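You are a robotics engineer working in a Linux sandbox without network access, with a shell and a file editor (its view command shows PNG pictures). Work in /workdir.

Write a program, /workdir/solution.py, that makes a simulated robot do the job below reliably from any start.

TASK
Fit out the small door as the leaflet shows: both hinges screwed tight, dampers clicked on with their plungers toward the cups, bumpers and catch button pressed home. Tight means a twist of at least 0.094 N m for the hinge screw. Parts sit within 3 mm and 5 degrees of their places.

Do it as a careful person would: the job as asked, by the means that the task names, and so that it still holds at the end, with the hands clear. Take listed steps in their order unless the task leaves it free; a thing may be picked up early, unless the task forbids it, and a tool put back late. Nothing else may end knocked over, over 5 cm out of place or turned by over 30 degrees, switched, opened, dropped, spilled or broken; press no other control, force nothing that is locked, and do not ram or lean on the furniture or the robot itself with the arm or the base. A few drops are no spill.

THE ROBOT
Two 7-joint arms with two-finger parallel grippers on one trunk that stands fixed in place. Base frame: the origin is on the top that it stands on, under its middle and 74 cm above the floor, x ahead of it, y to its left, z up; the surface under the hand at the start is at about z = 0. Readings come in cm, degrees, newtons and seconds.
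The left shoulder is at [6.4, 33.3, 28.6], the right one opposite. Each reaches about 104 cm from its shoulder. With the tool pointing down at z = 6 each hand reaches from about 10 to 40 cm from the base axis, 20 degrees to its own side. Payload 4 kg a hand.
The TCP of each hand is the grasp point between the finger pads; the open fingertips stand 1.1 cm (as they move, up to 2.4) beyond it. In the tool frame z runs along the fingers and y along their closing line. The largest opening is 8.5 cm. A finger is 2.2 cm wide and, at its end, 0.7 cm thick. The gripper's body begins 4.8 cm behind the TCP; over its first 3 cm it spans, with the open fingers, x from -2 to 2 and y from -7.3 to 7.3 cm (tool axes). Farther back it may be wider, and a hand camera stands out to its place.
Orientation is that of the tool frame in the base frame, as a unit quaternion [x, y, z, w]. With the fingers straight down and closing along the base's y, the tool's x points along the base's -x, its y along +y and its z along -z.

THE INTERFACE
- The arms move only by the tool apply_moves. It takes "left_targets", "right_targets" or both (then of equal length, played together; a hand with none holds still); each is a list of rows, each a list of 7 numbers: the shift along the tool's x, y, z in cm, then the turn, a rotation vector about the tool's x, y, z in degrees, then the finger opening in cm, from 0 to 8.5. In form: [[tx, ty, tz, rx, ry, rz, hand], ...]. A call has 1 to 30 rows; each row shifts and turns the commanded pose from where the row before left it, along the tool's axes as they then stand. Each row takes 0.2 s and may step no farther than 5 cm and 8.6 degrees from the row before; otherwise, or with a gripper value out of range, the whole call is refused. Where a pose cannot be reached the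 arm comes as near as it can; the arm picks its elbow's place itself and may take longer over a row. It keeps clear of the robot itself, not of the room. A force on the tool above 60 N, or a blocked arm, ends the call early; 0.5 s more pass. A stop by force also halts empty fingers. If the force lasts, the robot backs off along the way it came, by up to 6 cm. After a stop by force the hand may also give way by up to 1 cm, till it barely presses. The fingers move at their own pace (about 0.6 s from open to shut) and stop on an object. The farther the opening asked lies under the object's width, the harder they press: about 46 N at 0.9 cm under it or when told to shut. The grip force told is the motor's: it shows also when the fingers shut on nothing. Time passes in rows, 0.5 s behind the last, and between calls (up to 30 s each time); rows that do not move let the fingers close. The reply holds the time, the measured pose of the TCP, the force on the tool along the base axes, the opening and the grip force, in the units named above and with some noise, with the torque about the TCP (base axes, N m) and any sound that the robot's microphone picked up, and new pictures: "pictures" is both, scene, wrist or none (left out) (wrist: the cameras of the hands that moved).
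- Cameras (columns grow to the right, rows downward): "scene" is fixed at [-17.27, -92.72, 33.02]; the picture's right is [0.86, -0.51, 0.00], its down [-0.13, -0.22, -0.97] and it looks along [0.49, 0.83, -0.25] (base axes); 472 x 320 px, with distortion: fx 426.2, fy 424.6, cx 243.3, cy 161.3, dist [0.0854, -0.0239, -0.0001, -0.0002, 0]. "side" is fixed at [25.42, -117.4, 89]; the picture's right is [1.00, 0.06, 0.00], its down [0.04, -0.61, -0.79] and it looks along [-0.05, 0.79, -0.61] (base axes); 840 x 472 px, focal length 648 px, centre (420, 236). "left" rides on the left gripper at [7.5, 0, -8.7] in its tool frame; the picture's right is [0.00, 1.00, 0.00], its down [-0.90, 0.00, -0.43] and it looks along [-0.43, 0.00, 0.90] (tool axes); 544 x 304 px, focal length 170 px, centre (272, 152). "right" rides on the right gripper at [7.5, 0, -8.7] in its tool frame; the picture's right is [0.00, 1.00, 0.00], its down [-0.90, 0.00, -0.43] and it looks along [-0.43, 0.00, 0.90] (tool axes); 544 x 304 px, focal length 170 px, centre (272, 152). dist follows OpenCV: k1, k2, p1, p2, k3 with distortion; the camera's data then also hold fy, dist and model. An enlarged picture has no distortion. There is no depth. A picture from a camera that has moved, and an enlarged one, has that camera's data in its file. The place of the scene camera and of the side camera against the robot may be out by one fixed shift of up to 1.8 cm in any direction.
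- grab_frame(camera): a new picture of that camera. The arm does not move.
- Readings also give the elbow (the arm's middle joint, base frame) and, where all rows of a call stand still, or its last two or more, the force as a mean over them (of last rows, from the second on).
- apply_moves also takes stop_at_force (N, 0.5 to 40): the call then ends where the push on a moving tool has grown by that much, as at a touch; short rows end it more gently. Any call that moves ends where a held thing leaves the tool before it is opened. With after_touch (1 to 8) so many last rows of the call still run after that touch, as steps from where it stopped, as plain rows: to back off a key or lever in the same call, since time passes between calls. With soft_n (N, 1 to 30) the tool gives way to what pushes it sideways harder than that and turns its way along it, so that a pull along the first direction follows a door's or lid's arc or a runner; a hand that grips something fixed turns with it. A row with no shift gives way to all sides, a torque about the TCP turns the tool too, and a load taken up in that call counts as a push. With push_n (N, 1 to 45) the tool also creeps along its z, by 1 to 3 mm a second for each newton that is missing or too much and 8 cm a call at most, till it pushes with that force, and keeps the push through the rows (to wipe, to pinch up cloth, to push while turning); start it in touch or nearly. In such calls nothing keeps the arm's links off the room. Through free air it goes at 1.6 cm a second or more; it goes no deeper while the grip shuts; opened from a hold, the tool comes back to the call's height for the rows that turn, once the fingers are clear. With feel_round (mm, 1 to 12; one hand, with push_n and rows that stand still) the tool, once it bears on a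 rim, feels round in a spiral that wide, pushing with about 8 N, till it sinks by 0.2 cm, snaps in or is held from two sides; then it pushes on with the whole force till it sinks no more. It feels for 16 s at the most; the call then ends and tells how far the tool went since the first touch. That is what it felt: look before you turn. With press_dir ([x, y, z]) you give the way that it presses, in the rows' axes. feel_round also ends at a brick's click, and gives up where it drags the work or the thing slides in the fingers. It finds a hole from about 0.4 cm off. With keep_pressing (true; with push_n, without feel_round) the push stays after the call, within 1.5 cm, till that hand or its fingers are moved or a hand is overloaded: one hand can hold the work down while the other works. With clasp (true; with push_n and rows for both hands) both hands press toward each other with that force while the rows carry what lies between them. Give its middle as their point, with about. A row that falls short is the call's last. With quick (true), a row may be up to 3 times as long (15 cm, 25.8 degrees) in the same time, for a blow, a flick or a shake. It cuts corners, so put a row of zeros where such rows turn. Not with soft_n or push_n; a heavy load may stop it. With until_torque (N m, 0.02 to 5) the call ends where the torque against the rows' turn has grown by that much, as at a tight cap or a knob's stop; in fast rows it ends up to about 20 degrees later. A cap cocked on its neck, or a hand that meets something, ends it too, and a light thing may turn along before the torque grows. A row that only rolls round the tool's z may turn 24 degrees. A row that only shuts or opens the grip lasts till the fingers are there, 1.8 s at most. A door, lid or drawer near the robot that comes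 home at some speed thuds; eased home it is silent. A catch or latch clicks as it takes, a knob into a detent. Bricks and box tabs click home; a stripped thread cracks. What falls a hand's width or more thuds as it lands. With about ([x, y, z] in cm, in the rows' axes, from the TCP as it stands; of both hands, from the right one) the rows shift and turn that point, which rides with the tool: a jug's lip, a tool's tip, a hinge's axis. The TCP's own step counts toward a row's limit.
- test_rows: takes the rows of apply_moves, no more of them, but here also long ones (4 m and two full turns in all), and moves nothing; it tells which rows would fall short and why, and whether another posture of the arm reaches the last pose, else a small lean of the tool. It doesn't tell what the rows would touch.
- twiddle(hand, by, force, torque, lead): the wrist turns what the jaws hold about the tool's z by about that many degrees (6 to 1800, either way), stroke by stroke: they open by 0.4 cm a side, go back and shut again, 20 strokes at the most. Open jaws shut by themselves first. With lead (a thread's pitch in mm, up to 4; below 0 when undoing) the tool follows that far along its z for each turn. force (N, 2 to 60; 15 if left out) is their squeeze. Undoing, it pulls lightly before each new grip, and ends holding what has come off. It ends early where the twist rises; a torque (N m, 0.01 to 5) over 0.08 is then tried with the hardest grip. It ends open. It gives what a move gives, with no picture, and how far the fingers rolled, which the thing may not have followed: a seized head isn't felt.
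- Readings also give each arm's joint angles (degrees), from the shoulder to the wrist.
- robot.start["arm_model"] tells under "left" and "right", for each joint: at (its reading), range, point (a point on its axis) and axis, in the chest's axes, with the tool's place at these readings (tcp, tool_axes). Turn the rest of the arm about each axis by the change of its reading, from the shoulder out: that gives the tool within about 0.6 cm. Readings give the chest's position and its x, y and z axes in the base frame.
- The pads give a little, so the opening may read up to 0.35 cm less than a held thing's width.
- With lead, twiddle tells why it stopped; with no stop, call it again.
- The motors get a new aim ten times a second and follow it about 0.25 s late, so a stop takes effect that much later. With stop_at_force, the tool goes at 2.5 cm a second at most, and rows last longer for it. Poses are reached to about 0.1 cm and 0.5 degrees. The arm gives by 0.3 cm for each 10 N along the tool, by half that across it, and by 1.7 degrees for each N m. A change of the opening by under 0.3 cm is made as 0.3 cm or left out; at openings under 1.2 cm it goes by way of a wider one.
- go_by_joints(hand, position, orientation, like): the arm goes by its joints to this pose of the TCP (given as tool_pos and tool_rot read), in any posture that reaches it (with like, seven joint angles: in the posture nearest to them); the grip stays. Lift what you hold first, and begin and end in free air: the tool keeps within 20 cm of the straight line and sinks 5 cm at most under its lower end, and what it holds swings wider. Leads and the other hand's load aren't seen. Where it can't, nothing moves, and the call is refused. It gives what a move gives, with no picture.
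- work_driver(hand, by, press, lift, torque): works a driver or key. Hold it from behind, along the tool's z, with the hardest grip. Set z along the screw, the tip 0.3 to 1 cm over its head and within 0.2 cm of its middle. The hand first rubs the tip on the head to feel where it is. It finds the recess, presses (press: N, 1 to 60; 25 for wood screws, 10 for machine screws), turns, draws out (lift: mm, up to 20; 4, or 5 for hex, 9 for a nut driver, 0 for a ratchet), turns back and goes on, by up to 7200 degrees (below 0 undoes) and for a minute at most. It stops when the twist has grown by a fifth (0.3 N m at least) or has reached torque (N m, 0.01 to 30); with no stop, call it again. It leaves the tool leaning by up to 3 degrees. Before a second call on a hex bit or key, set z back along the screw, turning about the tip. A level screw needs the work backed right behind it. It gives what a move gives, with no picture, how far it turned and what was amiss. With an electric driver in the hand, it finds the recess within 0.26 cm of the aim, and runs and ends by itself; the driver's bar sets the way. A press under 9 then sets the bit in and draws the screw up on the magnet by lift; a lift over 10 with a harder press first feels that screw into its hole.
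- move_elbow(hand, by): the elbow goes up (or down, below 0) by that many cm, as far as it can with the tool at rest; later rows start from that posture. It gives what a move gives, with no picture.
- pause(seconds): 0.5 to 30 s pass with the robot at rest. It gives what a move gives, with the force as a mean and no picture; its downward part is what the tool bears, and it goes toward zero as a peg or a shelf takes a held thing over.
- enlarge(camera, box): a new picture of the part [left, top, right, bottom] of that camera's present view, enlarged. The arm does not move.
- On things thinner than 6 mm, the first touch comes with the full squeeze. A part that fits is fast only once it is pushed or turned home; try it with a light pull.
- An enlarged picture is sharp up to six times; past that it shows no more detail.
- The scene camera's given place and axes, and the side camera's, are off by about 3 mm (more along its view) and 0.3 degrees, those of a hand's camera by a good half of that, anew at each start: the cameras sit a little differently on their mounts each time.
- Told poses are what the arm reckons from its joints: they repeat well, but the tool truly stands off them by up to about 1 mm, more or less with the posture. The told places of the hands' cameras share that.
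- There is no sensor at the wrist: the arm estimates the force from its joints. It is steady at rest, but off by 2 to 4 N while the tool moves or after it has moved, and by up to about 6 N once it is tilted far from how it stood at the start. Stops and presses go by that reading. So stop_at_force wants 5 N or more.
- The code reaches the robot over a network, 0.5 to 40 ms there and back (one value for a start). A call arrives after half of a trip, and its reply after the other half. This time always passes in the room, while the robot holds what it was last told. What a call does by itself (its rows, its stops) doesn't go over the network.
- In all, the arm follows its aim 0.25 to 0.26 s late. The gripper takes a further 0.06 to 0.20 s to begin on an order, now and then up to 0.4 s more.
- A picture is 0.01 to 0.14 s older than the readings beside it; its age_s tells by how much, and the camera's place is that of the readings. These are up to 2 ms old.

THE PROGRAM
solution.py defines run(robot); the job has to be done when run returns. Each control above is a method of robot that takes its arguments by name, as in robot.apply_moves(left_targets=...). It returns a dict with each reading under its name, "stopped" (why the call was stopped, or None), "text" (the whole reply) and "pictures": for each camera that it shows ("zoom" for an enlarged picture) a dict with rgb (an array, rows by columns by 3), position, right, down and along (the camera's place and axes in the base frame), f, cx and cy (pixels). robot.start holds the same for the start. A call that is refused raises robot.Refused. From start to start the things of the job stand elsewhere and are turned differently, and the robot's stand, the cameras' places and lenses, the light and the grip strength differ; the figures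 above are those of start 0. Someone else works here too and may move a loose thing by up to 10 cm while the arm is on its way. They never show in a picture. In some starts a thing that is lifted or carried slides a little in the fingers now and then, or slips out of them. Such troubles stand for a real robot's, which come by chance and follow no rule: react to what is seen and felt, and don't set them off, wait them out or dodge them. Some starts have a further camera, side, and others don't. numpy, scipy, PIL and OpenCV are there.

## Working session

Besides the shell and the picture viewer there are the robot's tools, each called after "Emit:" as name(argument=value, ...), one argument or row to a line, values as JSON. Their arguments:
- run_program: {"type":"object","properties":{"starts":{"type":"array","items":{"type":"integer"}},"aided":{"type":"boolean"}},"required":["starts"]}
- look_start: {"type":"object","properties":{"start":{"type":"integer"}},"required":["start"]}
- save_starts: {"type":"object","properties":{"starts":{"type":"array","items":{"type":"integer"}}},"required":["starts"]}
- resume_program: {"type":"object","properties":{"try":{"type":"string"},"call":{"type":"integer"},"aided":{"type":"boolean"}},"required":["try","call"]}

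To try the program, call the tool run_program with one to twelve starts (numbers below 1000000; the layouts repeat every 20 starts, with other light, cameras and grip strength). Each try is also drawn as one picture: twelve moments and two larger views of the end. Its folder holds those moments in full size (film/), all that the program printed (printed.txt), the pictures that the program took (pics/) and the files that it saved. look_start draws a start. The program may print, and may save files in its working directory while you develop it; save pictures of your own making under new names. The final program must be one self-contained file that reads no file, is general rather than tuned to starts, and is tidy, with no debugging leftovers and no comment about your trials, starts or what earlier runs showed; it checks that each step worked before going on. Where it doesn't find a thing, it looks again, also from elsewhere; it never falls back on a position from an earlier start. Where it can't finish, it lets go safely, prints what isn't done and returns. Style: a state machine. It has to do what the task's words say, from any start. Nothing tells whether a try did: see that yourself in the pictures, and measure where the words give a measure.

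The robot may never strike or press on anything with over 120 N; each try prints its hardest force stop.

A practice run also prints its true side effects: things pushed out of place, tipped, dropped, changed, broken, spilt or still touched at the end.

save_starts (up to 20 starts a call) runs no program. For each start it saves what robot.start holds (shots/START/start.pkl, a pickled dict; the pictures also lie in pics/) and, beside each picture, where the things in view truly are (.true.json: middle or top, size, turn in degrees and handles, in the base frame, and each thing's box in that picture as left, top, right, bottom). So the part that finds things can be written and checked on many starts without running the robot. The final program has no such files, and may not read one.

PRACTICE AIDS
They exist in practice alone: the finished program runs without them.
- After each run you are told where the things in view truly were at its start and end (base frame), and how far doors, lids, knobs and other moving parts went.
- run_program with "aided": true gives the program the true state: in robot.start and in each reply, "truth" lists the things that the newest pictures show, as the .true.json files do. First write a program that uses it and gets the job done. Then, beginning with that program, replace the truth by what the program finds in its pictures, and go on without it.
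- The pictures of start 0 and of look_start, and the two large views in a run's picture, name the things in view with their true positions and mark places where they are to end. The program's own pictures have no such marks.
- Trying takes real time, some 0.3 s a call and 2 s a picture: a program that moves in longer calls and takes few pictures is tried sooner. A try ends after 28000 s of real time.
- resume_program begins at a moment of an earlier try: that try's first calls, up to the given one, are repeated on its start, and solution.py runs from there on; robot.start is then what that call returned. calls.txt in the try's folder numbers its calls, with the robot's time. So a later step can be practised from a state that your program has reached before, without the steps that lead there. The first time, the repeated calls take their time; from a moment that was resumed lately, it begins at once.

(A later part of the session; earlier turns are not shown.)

```bash
cd /workdir && cat src/b_arm.py src/m_job.py
```

```text
# ----------------------------------------------------------------------------- arms

class Kinematics:
    """The joints of one arm, to foresee what it can reach and which way its wrist must roll."""

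    def __init__(self, model, chest):
        self.rest = np.array(model["at"])
        self.high = np.max(model["range"], axis=1)
        self.points = chest.at(model["point"])
        self.axes = np.array([unit(chest.rot @ a) for a in model["axis"]])
        axes = Rotation.from_matrix(np.array(model["tool_axes"]).T).as_matrix()
        self.tool = chest @ Pose(model["tcp"], axes)
        self.shoulder = np.r_[self.points[0, :2], self.points[1, 2]]
        self.wrist_length = np.linalg.norm(self.points[5] - self.tool.pos)
        self.senses = np.where(np.arange(7) % 2, 1.0, -np.sign(self.axes[0, 2]))
        self.upper_arm, self.forearm = np.linalg.norm(np.diff(self.points[[1, 3, 5]], axis=0), axis=1)

    def forward(self, joints):
        """The tool's pose and the Jacobian (cm and degrees, per degree)."""
        rot, shift = np.eye(3), np.zeros(3)
        points, axes = np.empty((7, 3)), np.empty((7, 3))
        for i in range(7):
            points[i], axes[i] = rot @ self.points[i] + shift, rot @ self.axes[i]
            rot = rot @ turn(self.axes[i], joints[i] - self.rest[i])
            shift = points[i] - rot @ self.points[i]
        tool = Pose(shift, rot) @ self.tool
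        return tool, np.vstack([np.radians(np.cross(axes, tool.pos - points)).T, axes.T])

    def follow(self, joints, poses):
        """The joints after tracking poses with the least motion, and the least room to a limit;
        that is negative where the tool is left behind."""
        joints, room = np.array(joints, float), np.inf
        for pose in poses:
            for _ in range(2):
                tool, jac = self.forward(joints)
                error = np.r_[pose.pos - tool.pos, to_vector(pose.rot @ tool.rot.T)]
                free = np.ones(7, bool)
                for _ in range(2):
                    step = (jac * free).T @ np.linalg.solve((jac * free) @ jac.T + 1e-3 * np.eye(6), error)
                    free &= (np.abs(joints + step) < self.high - 2.0) | (joints * step < 0.0)
                joints += free * step * min(1.0, 40.0 / (np.abs(step).max() + 1e-9))
            behind = np.linalg.norm(jac @ (free * step) - error) > 0.4
            room = min(room, np.min(self.high - np.abs(joints)), 25.0 - np.abs(step).max(), -1.0 if behind else np.inf)
        return joints, room

    def posture(self, poses):
        """The joints (with the wrist plain, and flipped over), the wrists and the elbows
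        that take the tool to some poses with the elbow raised."""
        pos, rot = np.array([pose.pos for pose in poses]), np.array([pose.rot for pose in poses])
        wrist = pos - self.wrist_length * rot[:, :, 2]
        length, way = np.linalg.norm(wrist - self.shoulder, axis=1), unit(wrist - self.shoulder)
        side = unit(np.cross(UP, way))
        along = (self.upper_arm ** 2 - self.forearm ** 2 + length ** 2) / (2.0 * length)
        out = np.sqrt(np.maximum(self.upper_arm ** 2 - along ** 2, 0.0))
        elbow = self.shoulder + along[:, None] * way + out[:, None] * np.cross(way, side)
        upper, fore = unit(elbow - self.shoulder), unit(wrist - elbow)
        pivot = unit(np.cross(fore, rot[:, :, 2]))
        pivot *= np.sign(np.sum(pivot * side, axis=1))[:, None]

        def angle(a, b, axis):
            return np.degrees(np.arctan2(np.sum(np.cross(a, b) * axis, axis=1), np.sum(a * b, axis=1)))

        joints = [angle(side, np.array([0.0, 1.0, 0.0]), UP), angle(UP, upper, side), 0.0 * length,
                  angle(upper, fore, side), angle(side, pivot, fore), angle(fore, rot[:, :, 2], pivot),
                  angle(-pivot, rot[:, :, 1], rot[:, :, 2])]
        plain = np.column_stack(joints) * self.senses
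        return np.array([plain, wrap(plain * (1, 1, 1, 1, 1, -1, 1) + (0, 0, 0, 0, 180, 0, 180))]), wrist, elbow

    @staticmethod
    def easy(joints):
        return np.all(np.abs(joints) < (150.0, 120.0, 90.0, 141.5, 163.0, 110.0, 163.0), axis=-1) & (joints[..., 3] > 25.0)

    def comfortable(self, joints):
        """Whether the wrist's joints have room left for fine work."""
        return np.all(np.abs(joints[4:]) < self.high[4:] - (8.0, 4.0, 8.0))

    def reaches(self, poses):
        """Which poses are within easy reach."""
        joints, wrist, _ = self.posture(poses)
        return self.easy(joints).any(0) & (np.linalg.norm((wrist - self.shoulder)[:, :2], axis=1) > 16.0)

    def lead(self, joints, a, b, loose):
        """The poses from a to b with the wrist rolling the way that its limit allows,
        and the joints at their end; None where there is no such way."""
        wanted = 0.0 if loose else max(0.0, min(3.0, np.min(self.high - np.abs(joints)) - 1.0))
        for extra in (0, -1, 1):
            poses = between(a, b, extra)
            if len(poses) < 50:
                end, room = self.follow(joints, poses)
                if room > wanted:
                    return poses, end
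        return None


class Arm:
    """One arm with its newest readings and the pose that it was last told to take."""

    def __init__(self, robot, name):
        self.robot, self.name = robot, name
        start = robot.start
        chest = Pose(start["chest position"], np.array(start["chest axes"]).T)
        self.kin = Kinematics(start["arm_model"][name], chest)
        self.reply = start
        self.opening = 8.5
        self.goal, self.free_moves = self.pose, 5
        self.touch = None       # where it was last held up
        self.snapped = False    # whether it has snapped something home

    def reading(self, key):
        return np.array(self.reply[f"{self.name}_{key}"], float)

    @property
    def pose(self):
        return Pose(self.reading("tool_pos"), Rotation.from_quat(self.reading("tool_rot")).as_matrix())

    @property
    def gap(self):
        return float(self.reading("finger_gap"))

    @property
    def force(self):
        return self.reading("ft_force")

    @property
    def joints(self):
        return self.reading("joint angles")

    def take(self, reply):
        """Takes the reply of a call that left the commanded pose unknown."""
        self.reply = reply
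        self.goal, self.free_moves = self.pose, 0
        return reply

    def off(self, pose):
        """How far the tool is from a pose, as distance and angle."""
        step = self.pose.inverse() @ pose
        return np.linalg.norm(step.pos), np.linalg.norm(to_vector(step.rot))

    def rows(self, poses):
        rows, last = [], self.goal
        for pose in poses:
            step = last.inverse() @ pose
            rows.append([*map(float, step.pos), *map(float, to_vector(step.rot)), self.opening])
            last = pose
        return rows

    def play(self, poses, **options):
        """Moves through poses; tells whether the last one was reached unhindered."""
        for first in range(0, len(poses), 30):
            part = poses[first:first + 30]
            self.reply = self.robot.apply_moves(**{f"{self.name}_targets": self.rows(part)}, **options)
            self.snapped |= "snap" in self.reply["text"].lower()
            distance, angle = self.off(part[-1])
            if self.reply["stopped"] or "push_n" in options or distance > 0.8 or angle > 3.0:
                self.take(self.reply)
                return False
            self.goal = part[-1]
        return True

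    def line(self, pose, stride=4.0, **options):
        return self.play(between(self.goal, pose, 0, stride), **options)

    def fly(self, poses, **options):
        """A move in free air. The joints stick a little, so only the mean error is taken out."""
        if not self.play(poses, **options):
            return False
        self.free_moves += 1
        error = self.goal.inverse() @ self.pose
        share = 1.0 / min(self.free_moves + 1, 8)
        self.goal = self.goal @ Pose(share * error.pos, from_vector(share * to_vector(error.rot)))
        return True

    def feel(self, pose, beyond, way=-UP, firm=0.26, step=0.15):
        """Goes along a way in small steps, to a pose and so far beyond it, till something holds
        the tool up. Tells how far short of the pose that was, or None where nothing did."""
        self.goal = self.goal.shifted(0.6 * (self.pose.pos - self.goal.pos))
        ahead, free = (pose.pos - self.goal.pos) @ way, self.force @ way
        for left in np.linspace(ahead, -beyond, int(np.ceil((ahead + beyond) / step - 0.1)) + 1)[1:]:
            error = self.pose.pos - self.goal.pos
            if left > 0.0 and error @ way > -0.14:
                self.goal = self.goal.shifted(0.5 * (error - way * (error @ way)))
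            moved = self.play([pose.shifted(-left * way)])
            lag = (self.goal.pos - self.pose.pos) @ way
            if not moved or lag + 0.02 * (free - self.force @ way) > firm:
                self.touch = self.pose
                self.play([self.goal.shifted(-(lag + 0.02) * way)])
                return (pose.pos - self.touch.pos) @ way
        return None

    def tug(self):
        """Pulls up lightly, and tells whether something holds the tool down."""
        return self.feel(self.goal.raised(0.35), 0.0, UP, step=0.1) is not None

    def press(self, forces):
        """Presses straight down with one force after another until something snaps home, and eases off."""
        down = (-UP @ self.goal.rot).tolist()
        for force in forces:
            if not self.snapped:
                self.hold_still(8, push_n=force, press_dir=down)
        self.hold_still(8, push_n=5.0, press_dir=down)

    def hold_still(self, count=1, **options):
        return self.play([self.goal] * count, **options)

    def rest(self, seconds=0.5):
        self.reply = self.robot.pause(seconds=seconds)

    def grip(self, opening):
        self.opening = float(opening)
        self.hold_still()
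        return self.gap

    def rehearse(self, poses):
        """What the robot says when it is asked to follow poses."""
        some = [poses[round(k)] for k in np.linspace(0, len(poses) - 1, min(len(poses), 30))]
        return self.robot.test_rows(**{f"{self.name}_targets": self.rows(some)})["text"]

    def raise_elbow(self):
        """Takes the elbow up again where it has sunk to one side."""
        sunk = self.kin.posture([self.goal])[2][0, 2] - self.reading("elbow")[2]
        if sunk > 1.5:
            self.take(self.robot.move_elbow(hand=self.name, by=float(sunk)))

    def swing_to(self, pose, joints):
        """Goes to a pose by the joints; tells whether it could."""
        try:
            self.reply = self.robot.go_by_joints(
                hand=self.name, position=pose.pos.tolist(), like=joints.tolist(),
                orientation=Rotation.from_matrix(pose.rot).as_quat().tolist())
        except self.robot.Refused:
            return False
        self.take(self.reply)
        return self.off(pose)[0] < 1.0


# ----------------------------------------------------------------------------- the state machine

class State(Enum):
    SURVEY = auto()
    RETREAT = auto()
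    CHOOSE = auto()
    FIND = auto()
    SEEK = auto()
    CLEAR_AWAY = auto()
    PICK = auto()
    NUDGE = auto()
    SET_DOWN = auto()
    PASS_OVER = auto()
    FIT = auto()
    PRESS = auto()
    TAKE_DRIVER = auto()
    DRIVE = auto()
    RETURN_DRIVER = auto()
    FINISH = auto()
    END = auto()


class Job(Screwer):
    """Each state does one step, checks it, and tells the next state; a step that fails leads to recover."""

    PATIENCE = 16           # failures and detours for one place

    def __init__(self, robot):
        super().__init__(robot)
        places = leaflet_places()
        self.steps = [(State.FIT, place) for place in places[:6]] + [(State.DRIVE, place) for place in places[2:6]]
        self.steps += [(kind, place) for place in places[6:] for kind in (State.FIT, State.PRESS)]
        self.place = None
        self.failures = Counter()
        self.clearings = Counter()
        self.nudging = None     # the thing that is to be pushed into the open, and how
        self.missing = []       # the things that have to be seen anew, each with a point near it
        self.searches = []      # the stocks that are to be completed, each with a point to begin at

    @property
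    def holder(self):
        return next((hand for hand in self.hands if hand.held), None)

    def open_steps(self):
        return [(kind, place) for kind, place in self.steps
                if not (place.key in self.things if kind is State.FIT else place.label in self.fast)]

    def seats_for(self, thing):
        """The seats of the next place that a thing can go to."""
        places = [place for kind, place in self.open_steps() if kind is State.FIT and place.name == thing.name]
        return self.seats(places[0] if places else self.place)

    def on_survey(self):
        self.survey()
        self.searches = [(SMALL_STOCK, self.things["screw board"].pose.pos), (LARGE_STOCK, self.things["hinge board"].pose.pos)]
        return State.CHOOSE

    def on_retreat(self):
        for hand in sorted(self.hands, key=lambda hand: -hand.goal.pos[2]):
            hand.park()
        return State.CHOOSE

    def on_choose(self):
        kind, self.place = (self.open_steps() or [(State.FINISH, None)])[0]
        held = self.holder and self.holder.held
        if kind is State.FINISH or self.failures[self.place] > self.PATIENCE:
            return State.RETURN_DRIVER if isinstance(held, Driver) else State.SET_DOWN if held else State.FINISH
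        if isinstance(held, Driver):
            held_well = self.holder.grasp.tool.pos[2] < -0.8
            return State.DRIVE if kind is State.DRIVE and held_well else State.RETURN_DRIVER
        if held and held.name != self.place.name:
            return State.SET_DOWN
        if held:
            return {FIT: State.FIT, PASS: State.PASS_OVER, MOVE: State.SET_DOWN}[self.holder.grasp.use]
        if self.missing:
            return State.SEEK
        if self.searches:
            return State.FIND
        if kind is not State.FIT:
            return State.TAKE_DRIVER if kind is State.DRIVE else kind
        if self.clearings[self.place] < 3 and self.in_the_way(self.place):
            return State.CLEAR_AWAY
        return State.PICK if self.known(self.place.name) else State.FIND

    def on_find(self):
        stock, board = (SMALL_STOCK, "screw board") if self.place.peg else (LARGE_STOCK, "hinge board")
        self.find(*self.searches.pop() if self.searches else (stock, self.things[board].pose.pos))
        return State.CHOOSE

    def on_seek(self):
        thing, near = self.missing.pop()
        stock = LARGE_STOCK if thing.name in LARGE_STOCK else SMALL_STOCK
        self.searches.append((stock, near))
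        at_hole = self.place.peg and self.place.name == thing.name and self.place.key not in self.things
        if not (at_hole and np.linalg.norm((self.seats(self.place)[0].pos - near)[:2]) < 2.5 and self.dropped_in(self.place)):
            self.inspect(self.under(near), stock)
        return State.CHOOSE

    def take_one(self, things):
        """Picks up the thing that is easiest to take; one that lies too badly is first pushed into the open."""
        ways = [(*way, thing) for thing in things for way in islice(self.ways_to_take(thing, self.seats_for(thing)), 1)]
        cost, hand, grasp, thing = min(ways, key=lambda way: way[0], default=(99.0, None, None, things[0]))
        if cost > 19.0 and thing.ground != BOARD_TOP and (nudge := next(self.nudges(thing), None)):
            self.nudging = (thing, *nudge)
            return State.NUDGE
        if not ways:
            raise Lost(thing, thing.middle, "can't be grasped where it seems to be")
        self.pick(hand, thing, grasp)
        return State.CHOOSE

    def on_clear_away(self):
        self.clearings[self.place] += 1
        return self.take_one(self.in_the_way(self.place))

    def on_pick(self):
        return self.take_one(self.known(self.place.name))

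    def on_nudge(self):
        thing, _, _, shift = self.nudging
        self.nudge(*self.nudging)
        self.missing.append((thing, thing.middle + shift))
        self.failures[self.place] += 1
        return State.CHOOSE

    def on_set_down(self):
        thing = self.set_down(self.holder, self.seats_for(self.holder.held))
        self.missing.append((thing, thing.middle))
        self.failures[self.place] += 1
        return State.CHOOSE

    def on_pass_over(self):
        self.pass_over(self.holder, self.seats(self.place))
        return State.CHOOSE

    def on_fit(self):
        fitters = {"hinge": self.fit_hinge, "screw": self.fit_screw, "damper": self.fit_damper}
        hand = self.holder
        fitters.get(self.place.name, self.fit_peg)(hand, self.place)
        if hand.snapped and (State.PRESS, self.place) in self.steps:
            self.fast.add(self.place.label)
        return State.CHOOSE

    def on_press(self):
        self.press_home(self.place)
        self.fast.add(self.place.label)
        return State.CHOOSE

    def on_take_driver(self):
        self.take_driver()
        return State.CHOOSE

    def on_drive(self):
        self.drive(self.place)
        self.fast.add(self.place.label)
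        return State.CHOOSE

    def on_return_driver(self):
        self.return_driver()
        return State.CHOOSE

    def on_finish(self):
        for hand in self.hands:
            hand.park()
        return State.END

    def recover(self, state, trouble):
        """The state to go on from after a failure."""
        self.failures[self.place] += 1
        if self.failures[self.place] > self.PATIENCE + 3:
            return State.END
        for hand in self.hands:
            try:
                hand.check_load()
            except Lost as loss:
                trouble = loss
        if isinstance(trouble, Lost):
            self.room.forget(trouble.thing)
            if not isinstance(trouble.thing, Driver):
                self.missing.append((trouble.thing, trouble.near))
        elif self.holder and not isinstance(self.holder.held, Driver):
            self.holder.grasp.failures += 1
            if self.holder.grasp.failures > 1:
                self.holder.grasp.use = MOVE
        if state is State.SURVEY:
            return state if self.failures[self.place] < 4 else State.END
        return State.RETREAT if isinstance(trouble, Stuck) and state is not State.RETREAT else State.CHOOSE

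    def step(self, state):
        try:
            return getattr(self, f"on_{state.name.lower()}")()
        except (Failed, self.robot.Refused) as trouble:
            print(f"{state.name.lower().replace('_', ' ')}: {trouble}")
            return self.recover(state, trouble)

    def run(self, state=State.SURVEY):
        while state is not State.END:
            state = self.step(state)
        left = [place.label for _, place in self.open_steps()]
        print("Not done: " + ", ".join(dict.fromkeys(left)) if left else "The door is fitted out.")


def run(robot):
    Job(robot).run()
```

```bash
cd /workdir && cat src/l_screw.py src/k_handle.py
```

```text
# ----------------------------------------------------------------------------- driving the screws

RECESS = 0.35             # how deep the bit sits in a screw's head
THREAD = 1.05             # how far a screw goes in from where it stands


class Screwer(Fitter):
    """Works the electric screwdriver, with the right hand."""

    def __init__(self, robot):
        super().__init__(robot)
        self.begun = set()

    def take_driver(self):
        if "driver" not in self.things:
            self.find_drivers()
        driver = self.things["driver"]
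        grasps = [grasp for _, hand, grasp in self.rated(driver, driver.grasps()) if hand is self.right]
        if not grasps:
            raise Lost(driver, driver.pose.pos, "can't be grasped where it seems to be")
        self.pick(self.right, driver, grasps[0])

    def tap_driver(self, place, seated):
        """Corrects how far the screwdriver hangs out of the hand, and tells how far it has slid down."""
        hand = self.right
        touch = self.tap(hand, place, seated)
        slid = (touch @ hand.load.pose).at((0.0, 0.0, -DRIVER_LENGTH))[2]
        hand.grasp.tool = hand.grasp.tool.raised(slid)
        return slid

    def gauge_driver(self):
        """Corrects how the screwdriver leans in the hand by where its tip is seen."""
        hand, hold = self.right, self.right.load.pose
        pivot, guess = hold.at(hand.grasp.point), hold.at((0.0, 0.0, -DRIVER_LENGTH))
        tip = find_bit(hand.look(hand.goal.at(guess - (0.8, 0.0, 0.0)), 2.6), guess)
        if tip is None:
            raise Failed("the screwdriver's tip is not to be seen")
        rot = from_vector(swing(guess - pivot, tip - pivot))
        hand.grasp.tool = Pose(pivot + rot @ (hold.pos - pivot), rot @ hold.rot).inverse()

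    def drive(self, place):
        """Drives a screw that stands in its hole until the twist rises with its head down on the flange."""
        hand, screw = self.right, self.things[place.key]
        over = place.above(SCREW.top + DRIVER_LENGTH)
        over.tap = (-5.5, 0.0, -SCREW.length)
        seated = self.bring(hand, over, hand.grasp, over.tap + 4.0 * UP)
        self.tap_driver(over, seated)
        hand.move(hand.goal.raised(1.2), 1.2)
        self.gauge_driver()
        view = self.sight(hand, over, seated, (1.5, 3.0))
        seat = self.seats(place)[0]
        depths = (0.0, 0.35, 0.7, THREAD) if place in self.begun else (0.0,)
        heads = [fit_standing(SCREW, seat.raised(-depth), view) for depth in depths]
        head, score = max(heads, key=lambda head: head[1] - np.linalg.norm((head[0].pos - seat.pos)[:2]))
        pose = seated().shifted((head.pos - seat.pos) * (1.0, 1.0, 0.0) * (score > FAINT))
        hand.go(pose.raised(1.6))
        felt = hand.feel(pose, RECESS + 0.3 + depths[-1] if score <= FAINT or place in self.begun else -0.6, step=0.2)
        if felt is not None:
            pose = pose.raised(felt + 0.15)
        hand.move(pose.raised(0.6))
        if felt is None and (score <= FAINT or place in self.begun):
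            raise self.missed(place, "is not to be felt in its hole")
        self.begun.add(place)
        reply = hand.take(self.robot.work_driver(hand=hand.name, by=3600, press=15, lift=4, torque=0.3))
        sunk = seated().pos[2] - hand.pose.pos[2] - RECESS
        hand.play([hand.goal @ Pose(np.zeros(3), rot_z(-1.0 * k)) for k in (1, 2, 3)])
        hand.line(hand.goal.backed(1.2), 0.3)
        hand.line(hand.goal.raised(2.0), 1.0)
        if sunk < THREAD - 0.3:
            sunk += self.tap_driver(over, seated)
        if "twist has grown" not in str(reply["stopped"]) or sunk < THREAD - 0.3:
            raise Failed(f"{place.label} is not tight")
        screw.pose = seat.raised(-THREAD)

    def return_driver(self):
        hand = self.right
        stand = hand.held.pose
        pose = stand @ hand.grasp.tool
        self.use(hand).go(pose.raised(9.0))
        self.sink(hand, round_about(pose.raised(5.5)), 1.6, 0.0, 0.3)
        hand.line(pose.raised(0.5), 0.6, stop_at_force=12.0)
        hand.feel(pose, 0.5)
        self.let_go(hand)
        self.things["driver"] = Driver(stand)


# ----------------------------------------------------------------------------- handling things

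class Handler(Finder):
    """Picks things up, passes them from hand to hand and puts them down."""

    def __init__(self, robot):
        super().__init__(robot)
        self.in_vain = []       # the hands and tool poses of the tries that came to nothing

    def seatings(self, hand, grasp, seats, ground):
        """The tool poses (each with a cost) that bring a thing in a grasp to one of some seats, best first."""
        poses = [seat @ grasp.tool for seat in seats]
        spares = hand.access(poses, grasp.opening, ground)
        options = [(2.0 * max(0.0, 0.8 - spare) + hand.view_cost(hover(pose), seat.pos[None] + 0.3 * UP)
                    + 0.02 * hand.effort(hand.goal, pose), pose)
                   for seat, pose, spare in zip(seats, poses, spares) if spare > 0.1]
        return sorted(options, key=lambda option: option[0])

    def offers(self, taker, thing, grasp, seats):
        """Yields the grasps by which a hand can take a thing over from a grasp and bring it to one of some seats."""
        for side in (-1, 1):
            offer = thing.offered(side * grasp.tool.rot[:, 1])
            if self.seatings(taker, offer, seats, DOOR_TOP):
                yield offer

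    def doubt(self, hand, pose):
        """The cost of a tool pose for the tries near it that came to nothing."""
        return sum(1.0 + 4.0 * (who is hand and hand.effort(tried, pose) < 3.0)
                   for who, tried in self.in_vain if np.linalg.norm(tried.pos - pose.pos) < 2.5)

    def rated(self, thing, grasps):
        """The grasps that a hand can take (cost, hand, grasp), best first."""
        grasps = [grasp for grasp in grasps if thing.pose.at(grasp.tips)[:, 2].min() > thing.ground + 0.02]
        options, marks = [], thing.pose.at(0.8 * thing.solid.middles)
        for hand, opening in product(self.hands, {grasp.opening for grasp in grasps}):
            some = [grasp for grasp in grasps if grasp.opening == opening]
            poses = [thing.pose @ grasp.tool for grasp in some]
            for grasp, pose, spare in zip(some, poses, hand.access(poses, opening, thing.ground, [thing])):
                if spare > TOUCHING:
                    cost = 5.0 * grasp.use + grasp.cost + 16.0 * max(0.0, 0.3 - spare) + 0.5 * max(0.0, 1.5 - spare)
                    cost += 0.03 * np.linalg.norm(lean_and_yaw(pose.rot)[0]) + 0.02 * np.linalg.norm(pose.pos - hand.kin.shoulder)
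                    cost += hand.view_cost(hover(pose), marks) + 0.2 * max(0.0, -hand.side * pose.pos[1] - 22.0)
                    options.append((cost + self.doubt(hand, pose), hand, grasp))
        return sorted(options, key=lambda option: option[0])

    def ways_to_take(self, thing, seats):
        """Yields the ways (cost, hand, grasp) that bring a thing nearer to one of some seats, best first."""
        def useful(hand, grasp):
            if grasp.use == PASS:
                return any(self.offers(hand.other, thing, grasp, seats))
            return grasp.use == MOVE or self.seatings(hand, grasp, seats, DOOR_TOP)

        def sift(options):
            return ((cost, hand, grasp) for cost, hand, grasp in sorted(options, key=lambda way: way[0])
                    if useful(hand, grasp) and hand.allowed([thing.pose @ grasp.tool, hover(thing.pose @ grasp.tool)]))

        options = self.rated(thing, thing.grasps())
        yield from sift(way for way in options if way[0] < 16.0)
        yield from sift([way for way in options if way[0] >= 16.0] + self.rated(thing, thing.awkward_grasps()))
        yield from sift((cost + 20.0, hand, grasp.serving(MOVE)) for cost, hand, grasp in options)

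    def pick(self, hand, thing, grasp):
        """Takes a thing up."""
        self.in_vain.append((hand, thing.pose @ grasp.tool))
        self.use(hand).grip(grasp.opening)
        hand.go(hover(thing.pose @ grasp.tool).raised(thing.standoff))
        if thing.refit(hand.look(thing.pose.at(thing.solid.corners), 0.9), self.room) < thing.likeness:
            raise Lost(thing, thing.middle, "is not where it was")
        self.come_down(hand, thing, grasp)
        width = hand.grip(0.0)
        if not max(0.2, grasp.width - 0.7) < width < grasp.width + 0.6:
            hand.grip(grasp.opening)
            raise Lost(thing, thing.middle, "did not come between the fingers")
        if isinstance(thing, Part) and abs(width - grasp.width) > 0.2:
            grasp.use, grasp.width = MOVE, width
        grasp.tool = thing.pose.inverse() @ hand.pose.shifted(hand.goal.rot[:, 1] * hand.pose.local(thing.pose.at(grasp.point))[1])
        hand.held, hand.grasp = thing, grasp
        self.room.forget(thing)
        hand.line(hand.goal.raised(thing.lift), 0.3 * thing.lift, stop_at_force=25.0)
        hand.check_load()
        self.in_vain.pop()

    def come_down(self, hand, thing, grasp):
        """Brings the open fingers round a thing. Next to a wall they come down
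        a little away from it, and where they must nearly touch the ground they feel for it."""
        pose = thing.pose @ grasp.tool
        shifts = [np.zeros(3)] + [0.45 * unit(np.cross(UP, side * pose.rot[:, 1])) for side in (-1, 1)]
        shifts += [side * 0.15 * unit(pose.rot[:, 1] * (1, 1, 0)) for side in (-1, 1)]
        spares = hand.access([pose.shifted(shift) for shift in shifts], grasp.opening, thing.ground, [thing])
        aside = pose.shifted(shifts[np.argmax(spares) if 0.0 < np.max(spares) - 0.1 > spares[0] < 0.4 else 0])
        low = thing.pose.at(grasp.tips)[:, 2].min() - thing.ground < 0.15
        if thing.standoff:
            hand.move(hover(aside), 1.0)
        hand.move(aside.raised(1.0))
        hand.move(aside.raised(0.5), 0.25)
        short = hand.feel(aside, 0.3 if low else 0.0, firm=0.26)
        if short is not None and short > 0.3:
            raise Failed(f"the fingers can't get down to the {thing.name}")
        hand.line(Pose(np.r_[pose.pos[:2], hand.goal.pos[2]], pose.rot), 0.12, stop_at_force=7.0)

    def escapes(self, thing):
        """The straight shifts (cost, shift) that would bring a thing more into the open, best first."""
        others = boxes_of(self.room.bodies([thing, *self.room.up_to(thing.ground)]))

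        def beside(shift):
            return gaps(boxes_of([Body(thing.solid, thing.pose.shifted(shift))]), others, 2.0).min()

        def openness(shift):
            above = thing.middle + shift + np.outer((3.0, 8.0), UP)
            return beside(shift) + np.minimum(gaps(limbs(above, above + 0.1, 0.1), others, 6.0), (4.0, 6.0)).sum()

        least, now = min(beside(0.0), 0.0) - 0.15, openness(0.0)
        shifts = [length * level(way) for way in range(0, 360, 15) for length in (2.5, 4.0, 6.0)]
        shifts = [shift for shift in shifts if all(beside(share * shift) > least for share in np.linspace(0.1, 1.0, 8))
                  and ground_at(thing.middle + shift + 2.0 * unit(shift), self.room.grounds) >= thing.ground]
        options = [(now - openness(shift), shift) for shift in shifts]
        return sorted((option for option in options if option[0] < -0.7), key=lambda option: option[0] + 0.3 * np.linalg.norm(option[1]))

    @staticmethod
    def pushes(thing, way):
        """Yields the tool poses (cost, pose) from which the shut fingertips would push a thing along a way."""
        points, side = thing.pose.at(thing.solid.points), np.cross(UP, way)
        leans = [np.zeros(3)] + [angle * level(toward) for angle in (10.0, 20.0, 30.0, 45.0) for toward in range(0, 360, 45)]
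        for quarter, lean, aside in product(range(0, 360, 90), leans, (0.0, -0.5, 0.5, -1.0, 1.0)):
            rot = rot_z(heading(way)) @ from_vector(lean) @ aim(quarter)
            tips = SHUT_TIPS @ rot.T
            pos = ((points @ way).min() - 0.4 - (tips @ way).max()) * way + (thing.ground + 0.12 - tips[:, 2].min()) * UP
            start = Pose(pos + ((points.mean(0) - tips.mean(0)) @ side + aside) * side, rot)
            met = np.all(np.abs(start.shifted(1.6 * way).local(points) - (0.0, 0.0, 1.0)) < SHUT_TIPS.max(0) - (0.1, 0.1, 1.1), axis=1)
            if met.mean() > 0.08:
                yield 0.03 * np.linalg.norm(lean) + abs(aside), start

    def nudges(self, thing):
        """Yields the ways (hand, tool pose, shift) to push a thing more into the open, the best shift first."""
        for _, shift in self.escapes(thing):
            pushes, options = list(self.pushes(thing, unit(shift))), []
            for hand in self.hands:
                spares = hand.access([start for _, start in pushes], 0.0, thing.ground)
                options += [(cost + 8.0 * max(0.0, 0.5 - spare) + self.doubt(hand, start), hand, start)
                            for (cost, start), spare in zip(pushes, spares) if spare > 0.0]
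            for cost, hand, start in sorted(options, key=lambda option: option[0])[:60]:
                path = [start.shifted(share * shift) for share in np.linspace(0.0, 1.0, 6)]
                if cost < 9.0 and hand.access(path, 0.0, thing.ground, [thing]).min() > 0.0 and hand.allowed(path + [hover(start)]):
                    yield hand, start, shift

    def nudge(self, thing, hand, start, shift):
        """Pushes a thing along the ground with the shut fingertips."""
        self.in_vain.append((hand, start))
        self.use(hand).grip(0.0)
        hand.go(hover(start))
        hand.move(start.raised(1.0))
        if (hand.feel(start, 0.0) or 0.0) > 0.3:
            raise Failed(f"the fingers can't get down behind the {thing.name}")
        self.room.forget(thing)
        hand.line(hand.goal.shifted(shift), 0.3, stop_at_force=8.0)
        hand.line(hand.goal.shifted(-0.3 * unit(shift)).raised(0.1))
        hand.line(hover(hand.goal), 0.5, stop_at_force=12.0)

    def let_go(self, hand):
        """Opens the fingers and takes the hand up."""
        lift = hand.held.lift
        hand.grip(hand.grasp.opening)
        hand.held = hand.grasp = None
        hand.move(hand.goal.raised(lift))

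    def set_down(self, hand, seats):
        """Puts the load down on the door's free middle, turned so that it can be taken better."""
        thing, door = hand.held.to_put_down(), self.things["door"].pose
        height = thing.pose.pos[2] - thing.pose.at(thing.whole.corners)[:, 2].min()
        spots = [door.at((x, y, height)) for x, y in [(0.0, -2.0), *product((-7.0, 0.0, 7.0), (1.0, 4.0))]]
        spots = [spot for spot in spots if all(np.linalg.norm(spot - other.pose.pos) > 5.0 for other in self.room.loose)]
        rests = [Pose(spot, rot_z(yaw) @ thing.pose.rot) for spot in spots for yaw in range(0, 360, 30)]
        options = self.seatings(hand, hand.grasp, rests, DOOR_TOP)
        options.sort(key=lambda option: option[0] + 0.1 * np.linalg.norm(option[1].pos[:2] - (33.0, 0.0)))

        def laid(pose):
            twin = copy(thing)
            twin.pose, twin.ground = pose @ hand.grasp.tool.inverse(), DOOR_TOP
            return twin

        def helps(pose):
            return next(self.ways_to_take(laid(pose), seats), (99.0,))[0] < 10.0

        poses = [pose for _, pose in options[:24]]
        for pose in chain(filter(helps, poses), poses):
            if hand.travel(pose.raised(thing.lift - 0.6)):
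                hand.check_load()
                hand.feel(pose, 1.0, step=0.2)
                thing = laid(pose)
                self.let_go(hand)
                return thing
        raise Stuck(f"there is no room to put the {thing.name} down")

    def meetings(self, giver, seats):
        """Yields the ways to pass a part over, best first: the giver's pose, the taker's
        pose for a first look and for taking it, and the taker's grasp."""
        taker, offers = giver.other, list(self.offers(giver.other, giver.held, giver.grasp, seats))
        rots = [rot_z(yaw) @ rot_y(tilt) @ rot_z(roll) for yaw in range(0, 360, 30)
                for tilt in (35.0, 50.0, 65.0, 90.0) for roll in range(0, 360, 30)]
        rots = [rot for rot in rots if (rot @ giver.grasp.tool.rot)[2, 2] < 0.1 and rot[1, 2] * taker.side > -0.1]
        for places in (product((26.0, 33.0), (-8.0, 4.0), (11.0, 20.0)), product((33.0, 40.0), (-8.0, 4.0), (28.0, 36.0))):
            options = []
            for place, offer in product(places, offers):
                gives, takes = ([Pose(place, rot) @ grasp.tool for rot in rots] for grasp in (giver.grasp, offer))
                costs = giver.strain(gives) + taker.strain(takes) + taker.strain([take.backed(4.0) for take in takes])
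                options += [(cost + 0.1 * place[2] + 0.03 * giver.effort(giver.goal, give), give, take, offer)
                            for cost, give, take in zip(costs, gives, takes) if cost < 50.0]
            for _, give, take, offer in sorted(options, key=lambda option: option[0])[:300]:
                boxes = giver.outline([give], giver.gap, giver.load)[0]
                aside = take.backed(3.0).shifted(4.5 * take.rot[:, 1] * np.sign(take.rot[:, 1] @ give.rot[:, 2] + 1e-6))
                if (giver.spare([give, give.backed(4.0)], alone=True).min() > 1.5
                        and taker.spare([take, take.backed(4.0), aside], offer.opening, alone=True).min() > 1.5
                        and gaps(taker.outline([take.backed(3.0)], offer.opening, None)[0], boxes, 3.0).min() > 1.5):
                    yield give, aside, take, offer

    def pass_over(self, giver, seats):
        """Passes a part that is held from below to the other hand, which takes it from above."""
        taker, part = giver.other, giver.held
        for give, aside, take, offer in islice(self.meetings(giver, seats), 24):
            self.use(giver)
            taker.grip(offer.opening)
            if giver.travel(give) and taker.travel(aside):
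                break
        else:
            raise Stuck("the hands find no place to meet")
        guess = giver.pose @ giver.load.pose
        views = [taker.look(guess.pos, 2.0)]
        taker.move(take.backed(3.0), 1.5)
        views.append(taker.look(guess.pos, 2.0))
        giver.reply = taker.reply
        giver.check_load()
        seen, score = fit_offered(part, guess, views, Body(fingers(round(giver.gap, 1)), giver.pose))
        if score < FAINT:
            raise Failed(f"the {part.name} is not where the {giver.name} hand should hold it")
        take = seen @ offer.tool
        taker.move(take.backed(0.9))
        taker.feel(take, 0.0, take.rot[:, 2])
        if abs(taker.grip(0.0) - offer.width) > 0.2:
            taker.grip(offer.opening)
            taker.move(taker.goal.backed(3.0))
            raise Failed(f"the {taker.name} hand missed the {part.name}")
        giver.grip(giver.grasp.opening + 0.3)
        taker.held, taker.grasp, giver.held, giver.grasp = part, offer, None, None
        part.pose = Pose(part.pose.pos)
        giver.move(giver.goal.backed(4.0), 1.0)
        giver.park()
```

```bash
cd /workdir && cat tools/e20.py tools/load.py tools/res.py; cat tools/sm tools/lg tools/lq; ls runs | tail -30; diff /tmp/src_044/l_fit.py src/l_fit.py; ls /tmp/src_*
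```

```text
def run(robot):
    job = load(robot)
    state = State.CHOOSE
    while state is not State.FIT: state = job.step(state)
    hand, place = job.holder, job.place
    def pull(tag):
        out = []
        base = hand.pose.pos[2]
        for k in range(9):
            hand.play([hand.goal.raised(0.1)]); out.append(f'{100*(hand.pose.pos[2]-base):.0f}/{100*(hand.goal.pos[2]-base):.0f};{hand.force[2]:.0f}')
        log('X pull', tag, ' '.join(out))
    def show(pose, t, r):
        d = hand.pose.pos - pose.pos; f = hand.force
        return f'({100*d@t:.0f},{100*d@r:.0f},{100*d[2]:.0f};{f@t:.0f},{f@r:.0f},{f[2]:.0f})'
    for k, method in enumerate(['sweep', 'sweep', 'round', 'round', 'sweep', 'round', 'sweep0', 'round', 'sweep0']):
        try:
            aim_ = job.take_aim(hand, place); log('X', k, method, truths())
            hinge = job.things[place.base].pose
            r = unit((hinge.at(CUP) - job.seats(place)[0].pos) * (1, 1, 0)); t = np.cross(UP, r)
            squaring = (job.seats(place.hinge)[0] @ place.seat).pos - job.seats(place)[0].pos
            pose = job.sink(hand, round_about(aim_), 0.75, 0.0, 0.13)
            log('X in', show(aim_, t, r), 'squaring', squaring @ t, squaring @ r)
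            side = 1 if k % 2 else -1
            start = pose.shifted(squaring + side * 0.25 * t)
            hand.line(Pose(np.r_[start.pos[:2], aim_.pos[2] + 0.08], start.rot), 0.05)
            if method.startswith('sweep'):
                depth = 0.15 if method == 'sweep' else 0.05
                out = []
                for s in np.linspace(0, 0.5, 11):
                    hand.play([start.shifted(-side * s * t).raised(-depth)]); out.append(show(aim_, t, r))
                log('X sweep', ' '.join(out))
            else:
                hand.hold_still(8, push_n=8.0, feel_round=4, press_dir=(-UP @ hand.goal.rot).tolist()); say(hand, 'X round'); log('X at', show(aim_, t, r))
            pull(method)
            hand.line(hand.goal.raised(1.5), 0.3)
        except Failed as e:
            log('X failed', e); break
    log('X end', truths())
def load(robot):
    now = robot.start; best = (9e9, None, 0)
    for line in open('/workdir/tools/resume.txt'):
        d, more = line.split()
        for row in open(f'/workdir/runs/{d}/ck.txt'):
            v = row.split(); x = np.array(v[1:], float)
            e = np.linalg.norm(x[1:] - np.r_[now['left_tool_pos'], now['right_tool_pos']]) + 0.3 * abs(x[0] - now['t'])
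            best = min(best, (e, f'/workdir/runs/{d}/ck_{v[0]}.pkl', int(more)))
    job = resumed(robot, best[1]); log('RESUME', best); job.more = best[2]
    return job
def truths():
    return '; '.join(f"{t['name'][:10]} {t['centre']} {t['yaw']} {t.get('tilt')}" for t in TRUTH if 'size' in t and any(k in t['name'] for k in ('small door', 'soft-close')))
def run(robot):
    now = robot.start; best = (9e9, None, 0)
    for line in open('/workdir/tools/resume.txt'):
        d, more = line.split()
        for row in open(f'/workdir/runs/{d}/ck.txt'):
            v = row.split(); x = np.array(v[1:], float)
            e = np.linalg.norm(x[1:] - np.r_[now['left_tool_pos'], now['right_tool_pos']]) + 0.3 * abs(x[0] - now['t'])
            best = min(best, (e, f'/workdir/runs/{d}/ck_{v[0]}.pkl', int(more)))
    job = resumed(robot, best[1]); log('RESUME', best)
    places = leaflet_places()
    job.steps = [(State.FIT, place) for place in places[:6]] + [(State.DRIVE, place) for place in places[2:6]]
    job.steps += [(kind, place) for place in places[6:] for kind in (State.FIT, State.PRESS)]
    job.failures, job.clearings, job.nudging = Counter(), Counter(), None
    by = {p.label: p for _, p in job.steps}
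    job.place = job.place and by[job.place.label]; job.begun = {by[p.label] for p in job.begun}
    for h in job.hands: h.__dict__.setdefault('snapped', False)
    n = len(job.open_steps())
    STOP[0] = lambda job, state: TROUBLES[0] >= 8 or (state is State.CHOOSE and len(job.open_steps()) <= n - best[2] and best[2] < n and not job.holder)
    job.run(State.CHOOSE)
#!/bin/sh
# summary of a batch
for d in /workdir/runs/$1_*; do f=$d/log.txt
echo "$(basename $d) calls $(tail -1 $f | cut -d' ' -f1 | tr -d '[') snaps $(grep -c 'heard: .*snap' $f) tight $(grep -c 'stopped work_driver the twist has grown' $f) z $(grep -A2 'stopped work_driver the twist' $f | grep -o 'driver \[[^]]*\]' | tr -d ']' | awk '{printf "%s ", $NF}') troubles $(grep TROUBLE $f | cut -d' ' -f1 | tr -d '[' | tr '\n' ' ')"
done
#!/bin/sh
# lg RUN FROM TO : log lines between two call numbers
awk -v a=${2:-0} -v b=${3:-99999} '{n=substr($1,2)+0; if (n>=a && n<=b) print}' /workdir/runs/$1/log.txt | grep -v " way \|REFUSED\|find_hinges\|find_dampers" | sed 's/ (\. \. [^()]*)//; s/  */ /g; s/ cpu [0-9]*//' | cut -c1-${W:-170}
#!/bin/sh
# compact log
W=${W:-170} /workdir/tools/lg "$@" | sed 's/ | (.*//; s/^\[\([0-9]*\) [0-9]*s\]/\1/; s/ (v[0-9]* v[0-9]*)//; s/((v[0-9]* v[0-9]*) /(/; s/t0\.0//g' | awk '$2=="feel" {printf "f%s ", $NF; next} /identify_.*None/ {printf "none%s,%s ", $5,$6; next} /STATE FIND|lifted gap|heard|push [0-9]|= sink/ {next} /= tug/ {printf "tug%s ", $NF; next} {print}'
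034_start74
035_start60
036_start60
037_start80
037_start86
037_start91
037_start94
038_start102
038_start103
038_start105
038_start107
038_start86
038_start91
039_start91
040_start91
041_start91
042_start107
043_start1002
043_start1003
043_start1008
043_start1013
044_start1000
044_start1001
044_start1005
044_start1006
044_start1007
044_start1011
044_start1015
044_start1019
045_start1013
/tmp/src_037:
a_core.py
b_arm.py
c_shapes.py
d_eye.py
e_door.py
f_fit.py
g_find.py
h_pegs.py
h_things.py
i_room.py
j_survey.py
j_track.py
k_handle.py
l_fit.py
l_screw.py
m_job.py

/tmp/src_038:
a_core.py
b_arm.py
c_shapes.py
d_eye.py
e_door.py
f_fit.py
g_find.py
h_pegs.py
h_things.py
i_room.py
j_survey.py
j_track.py
k_handle.py
l_fit.py
l_screw.py
m_job.py

/tmp/src_044:
a_core.py
b_arm.py
c_shapes.py
d_eye.py
e_door.py
f_fit.py
g_find.py
h_pegs.py
h_things.py
i_room.py
j_survey.py
j_track.py
k_handle.py
l_fit.py
l_screw.py
m_job.py
```

```bash
cd /workdir && grep "X " runs/045_start1013/log.txt | cut -c1-420; cat src/i_room.py | sed -n 150,298p
```

```text
[348 415s] X 0 sweep small door [32.6, 5.6, 1.0] -93.0 0; soft-close [21.4, 14.7, 2.1] -93.0 3; soft-close [20.5, -2.3, 2.1] -93.0 3
[386 444s] X in (6,-12,6;-0,-2,2) squaring -0.01784027842715606 -0.052359542230070735
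[398 454s] X sweep (-10,-10,-7;1,-2,1) (-10,-10,-7;1,-2,1) (-10,-10,-7;1,-2,2) (-9,-11,-8;-0,-1,4) (-9,-11,-8;-2,-1,4) (-9,-11,-8;-2,-1,3) (-8,-11,-8;-4,-0,5) (-8,-11,-9;-4,-1,5) (-8,-13,-9;-4,-1,5) (-6,-14,-9;-5,0,5) (-3,-13,-10;-6,-1,5)
[407 460s] X pull sweep 0/5;2 3/15;-0 17/25;3 33/35;1 45/45;1 56/55;-0 66/65;1 74/75;2 85/85;2
[432 478s] X 1 sweep small door [32.7, 5.5, 1.0] -93.0 0; soft-close [21.5, 14.7, 2.1] -94.0 4; soft-close [20.6, -2.3, 2.1] -93.0 3
[471 508s] X in (3,-11,1;-0,0,1) squaring -0.06332805897158539 -0.05165845984405574
[483 517s] X sweep (19,-15,-12;-3,-5,2) (19,-14,-12;-3,-3,2) (18,-14,-12;-2,-3,2) (18,-14,-13;0,-5,2) (17,-13,-13;0,-5,0) (9,-9,-13;0,-6,1) (9,-9,-14;0,-4,2) (1,-9,-16;1,-3,2) (1,-9,-16;1,-3,2) (-6,-6,-16;2,-4,2) (-6,-6,-16;2,-4,2)
[492 523s] X pull sweep 1/11;-1 7/21;-3 26/31;-5 29/41;-6 42/51;-4 47/61;-4 64/71;-4 69/81;-6 74/91;-6
[532 553s] X 2 round small door [34.7, 5.1, 1.0] -97.0 0; soft-close [24.3, 15.1, 2.1] -101.0 4; soft-close [22.1, -1.9, 2.1] -97.0 3
[546 564s] X in (-15,3,3;-1,1,1) squaring -0.15260230528208482 -0.04799503202522202
[548 584s] X round [27.91 17.13  5.14] F [ 4.7 -2.4 12.4] gap 0.89 ['the left tool went since the first touch: [0.02, -0.07, -0.11]']
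[548 584s] X at (-40,4,-26;5,-0,12)
[557 590s] X pull round 0/10;8 2/20;8 3/30;6 3/40;3 3/50;0 4/60;-4 22/70;-3 27/80;-4 43/90;-5
[561 594s] X failed the screw slipped out of the fingers
[561 594s] X end small door [36.7, 3.0, 1.0] -90.0 0; soft-close [25.1, 11.6, 2.1] -91.0 4; soft-close [25.1, -5.6, 2.1] -88.0 4
                if "robot's body" in verdict and "no clear posture" in verdict:
                    return False
        return True

    def view_cost(self, pose, points):
        """How badly the camera sees some points from a tool pose."""
        eye = pose.at(CAMERA.pos)
        hidden = np.any([body.hides(eye, points) for body in self.room.fittings + self.room.grounds], axis=0).mean()
        return 6.0 * hidden + 0.06 * max(0.0, np.linalg.norm(swing(UP, eye - points.mean(0))) - 30.0)

    def strain(self, poses):
        """How near to their limits some poses take the joints; 100 where they are out of easy reach."""
        joints = self.kin.posture(poses)[0]
        strain = np.sum((joints[..., 3:] / (141.0, 163.0, 110.0, 163.0)) ** 4, axis=-1) + [[0.0], [0.5]]
        return np.where(self.kin.reaches(poses), np.where(self.kin.easy(joints), strain, 100.0).min(0), 100.0)

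    def effort(self, a, b):
        return np.linalg.norm(b.pos - a.pos) / 4.0 + np.linalg.norm(to_vector(b.rot @ a.rot.T)) / 8.0

    def leg(self, a, b, joints, flipped, spares, loose):
        """The poses from a to b (none where both are high enough to go by the joints) and the joints
        at the end; None where the way is barred. It needs some room to spare at each end, and
        unless loose, the elbow has to stay up."""
        long_load = self.load is not None and self.load.solid is DRIVER_IN_HAND
        if min(a.pos[2], b.pos[2]) > 29.0 and not long_load:
            postures = self.kin.posture([b])[0][:, 0][::-1 if flipped else 1]
            easy = postures[self.kin.easy(postures)]
            if self.kin.reaches([b])[0] and (easy[0, 5] * joints[5] > 0.0 or min(a.pos[2], b.pos[2]) > 35.0):
                return [], easy[0]
        leg = None if flipped else self.kin.lead(joints, a, b, loose)
        if leg is None or (abs(leg[1][2]) > max(40.0, abs(joints[2]) + 10.0) and not (long_load or loose)):
            return None
        close = [pose for p, q in zip([a] + leg[0], leg[0]) for pose in between(p, q, 0, 2.0, 4.0)]
        away = np.linalg.norm([[pose.pos - end.pos for end in (a, b)] for pose in close], axis=2)
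        wanted = np.where(away < 9.0, spares, np.maximum(spares, 0.3)).min(1)
        return leg if np.all(self.spare(close, max(self.opening, self.gap), self.load) > wanted) else None

    def way_to(self, goal, loose):
        """The legs (poses, joints at the end, end) that lead to a goal through free air, or None."""
        nodes = [self.goal, goal, self.hub]
        for end in nodes[:2]:
            upright = aim(lean_and_yaw(end.rot)[1])
            nodes += [Pose(np.r_[end.pos[:2], height], upright) for height in (20.0, 31.0, 44.0)]
            nodes += [end.raised(5.0), end.raised(13.0), end.backed(9.0).raised(1.0),
                      end.raised(max(30.0 - end.pos[2], 2.0))]
        nodes += self.trail * loose + [end.raised(max(36.0 - end.pos[2], 3.0)) for end in nodes[:2]]
        wanted = np.full(len(nodes), 0.2 if loose else 0.8)
        wanted[:2] = np.minimum(self.spare(nodes[:2], max(self.opening, self.gap), self.load) - 0.15, wanted[:2])
        queue, done, count = [(0.0, 0, 0.0, 0, 0, [], self.joints)], set(), 0
        while queue and wanted[1] > TOUCHING - 0.3:
            _, _, cost, last, index, legs, joints = heapq.heappop(queue)
            if index in done:
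                continue
            if index != last:
                leg = self.leg(nodes[last], nodes[index], joints, index == len(nodes) - 1, wanted[[last, index]], loose)
                if leg is None or (index == 1 and not self.kin.comfortable(leg[1])):
                    continue
                legs, joints = legs + [(*leg, nodes[index])], leg[1]
            if index == 1:
                return legs
            done.add(index)
            for k in set(range(len(nodes))) - done:
                total, count = cost + 2.0 + self.effort(nodes[index], nodes[k]), count + 1
                heapq.heappush(queue, (total + self.effort(nodes[k], goal), count, total, index, k, legs, joints))
        return None

    def travel(self, goal, loose=False):
        """Goes to a goal; tells whether there was a way."""
        if self.effort(self.goal, goal) < 0.2:
            return self.line(goal)
        self.raise_elbow()
        legs = self.way_to(goal, loose)
        if legs:
            self.trail = (self.trail + [self.goal] + [end for _, _, end in legs[:-1]])[-5:]
        for by_rows, stage in groupby(legs or [], key=lambda leg: bool(leg[0])):
            stage = list(stage)
            poses = [pose for leg in stage for pose in leg[0]]
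            if not by_rows:
                _, joints, end = stage[-1]
                arrived = self.swing_to(end, joints) or (
                    self.swing_to(self.hub, self.kin.posture([self.hub])[0][0, 0]) and self.swing_to(end, joints))
                self.check_load()
                if not arrived:
                    return False
            elif "short" in self.rehearse(poses):
                return False
            elif not (self.fly(poses) or (self.off(poses[-1])[0] < 2.0 and self.line(poses[-1]))):
                self.check_load()
                raise Stuck(f"the {self.name} arm was held up on its way")
        return legs is not None

    def go(self, goal):
        if not (self.travel(goal) or self.travel(goal, True)):
            raise Stuck(f"the {self.name} arm finds no way")

    def move(self, goal, stride=0.5):
        """A short straight move close to things."""
        if not self.line(goal, stride, stop_at_force=12.0):
            raise Failed(f"the {self.name} hand met something")

    def park(self):
        if self.off(self.home)[0] > 2.0:
            self.go(self.home)

    def stations(self, point, distance, lean=0.0, unlike=None):
        """Poses to see a point from, best first. The line of sight should lean so much from
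        the vertical, and differ from that of an earlier view."""
        poses = [Eye.station(point, distance + more, aim(yaw, pitch), above) for yaw in range(0, 360, 30)
                 for pitch, above in ((0, 22), (0, 5), (-20, 22), (-45, 22), (20, 22), (20, 5)) for more in (0, 7, 16)]
        poses = [pose for pose, fine in zip(poses, self.kin.reaches(poses)) if fine]
        poses = [pose for pose, spare in zip(poses, self.spare(poses) if poses else ()) if spare > 1.0]
        around = point + np.vstack([ring(0.0, 0.0, 0.0, 0.7, 6)[0], 0.5 * UP])
        hiders = self.room.fittings + self.room.grounds
        options = []
        for pose, strain in zip(poses, self.strain(poses) if poses else ()):
            eye = pose.at(CAMERA.pos)
            line = unit(eye - point)
            cost = 3.0 * strain + 0.5 * self.effort(self.goal, pose) + 0.4 * abs(np.degrees(np.arccos(line[2])) - lean)
            cost += 0.9 * (np.linalg.norm(eye - point) - distance) + 1.5 * max(0.0, 10.0 - pose.pos[0])
            cost += 8.0 * np.any([body.hides(eye, around) for body in hiders], axis=0).sum()
            if unlike is not None:
                cost += 0.8 * max(0.0, 50.0 - np.linalg.norm(swing(line, unit(unlike.camera.pos - point))))
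            options.append((cost, pose))
        return [pose for cost, pose in sorted(options, key=lambda option: option[0]) if cost < 60.0]

    def look(self, points, margin=0.0, density=0.0):
        self.rest()
        return self.eye.look(points, margin, density)

    def peek(self, pose, points, heights):
        """Goes to a place above a pose from where neither hand nor load hides some points."""
        poses = [pose.raised(height).shifted(aside * level(way)) for height in heights
                 for aside, way in [(0.0, 0), *product((1.2, 2.5, 4.0, 6.0), range(0, 360, 45))]]
        own = [Body(fingers(round(self.gap, 1)), Pose(np.zeros(3)))] + ([self.load] if self.held else [])
        costs = 3.0 * np.maximum(0.6 - self.spare(poses, self.gap, self.load), 0.0) + 9.0 * ~self.kin.reaches(poses)
        for k, station in enumerate(poses):
            hidden = [body.hides(CAMERA.pos, station.local(points)) for body in own]
            hidden += [body.hides(station.at(CAMERA.pos), points) for body in self.room.fittings]
            costs[k] += 6.0 * np.any(hidden, axis=0).mean() + 0.1 * np.linalg.norm(station.pos - pose.pos)
        if not any(self.travel(poses[k], loose) for loose in (False, True) for k in np.argsort(costs)[:6]):
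            raise Stuck(f"the {self.name} arm finds no place to look from")

    def look_at(self, point, distance, margin, lean=0.0, unlike=None, density=0.0):
        """Goes where a point can be seen well, and looks; None where there is no such place."""
        self.other.park()
        for station in self.stations(np.asarray(point, float), distance, lean, unlike)[:8]:
            if self.travel(station):
                return self.look(point, margin, density)
        return None
```

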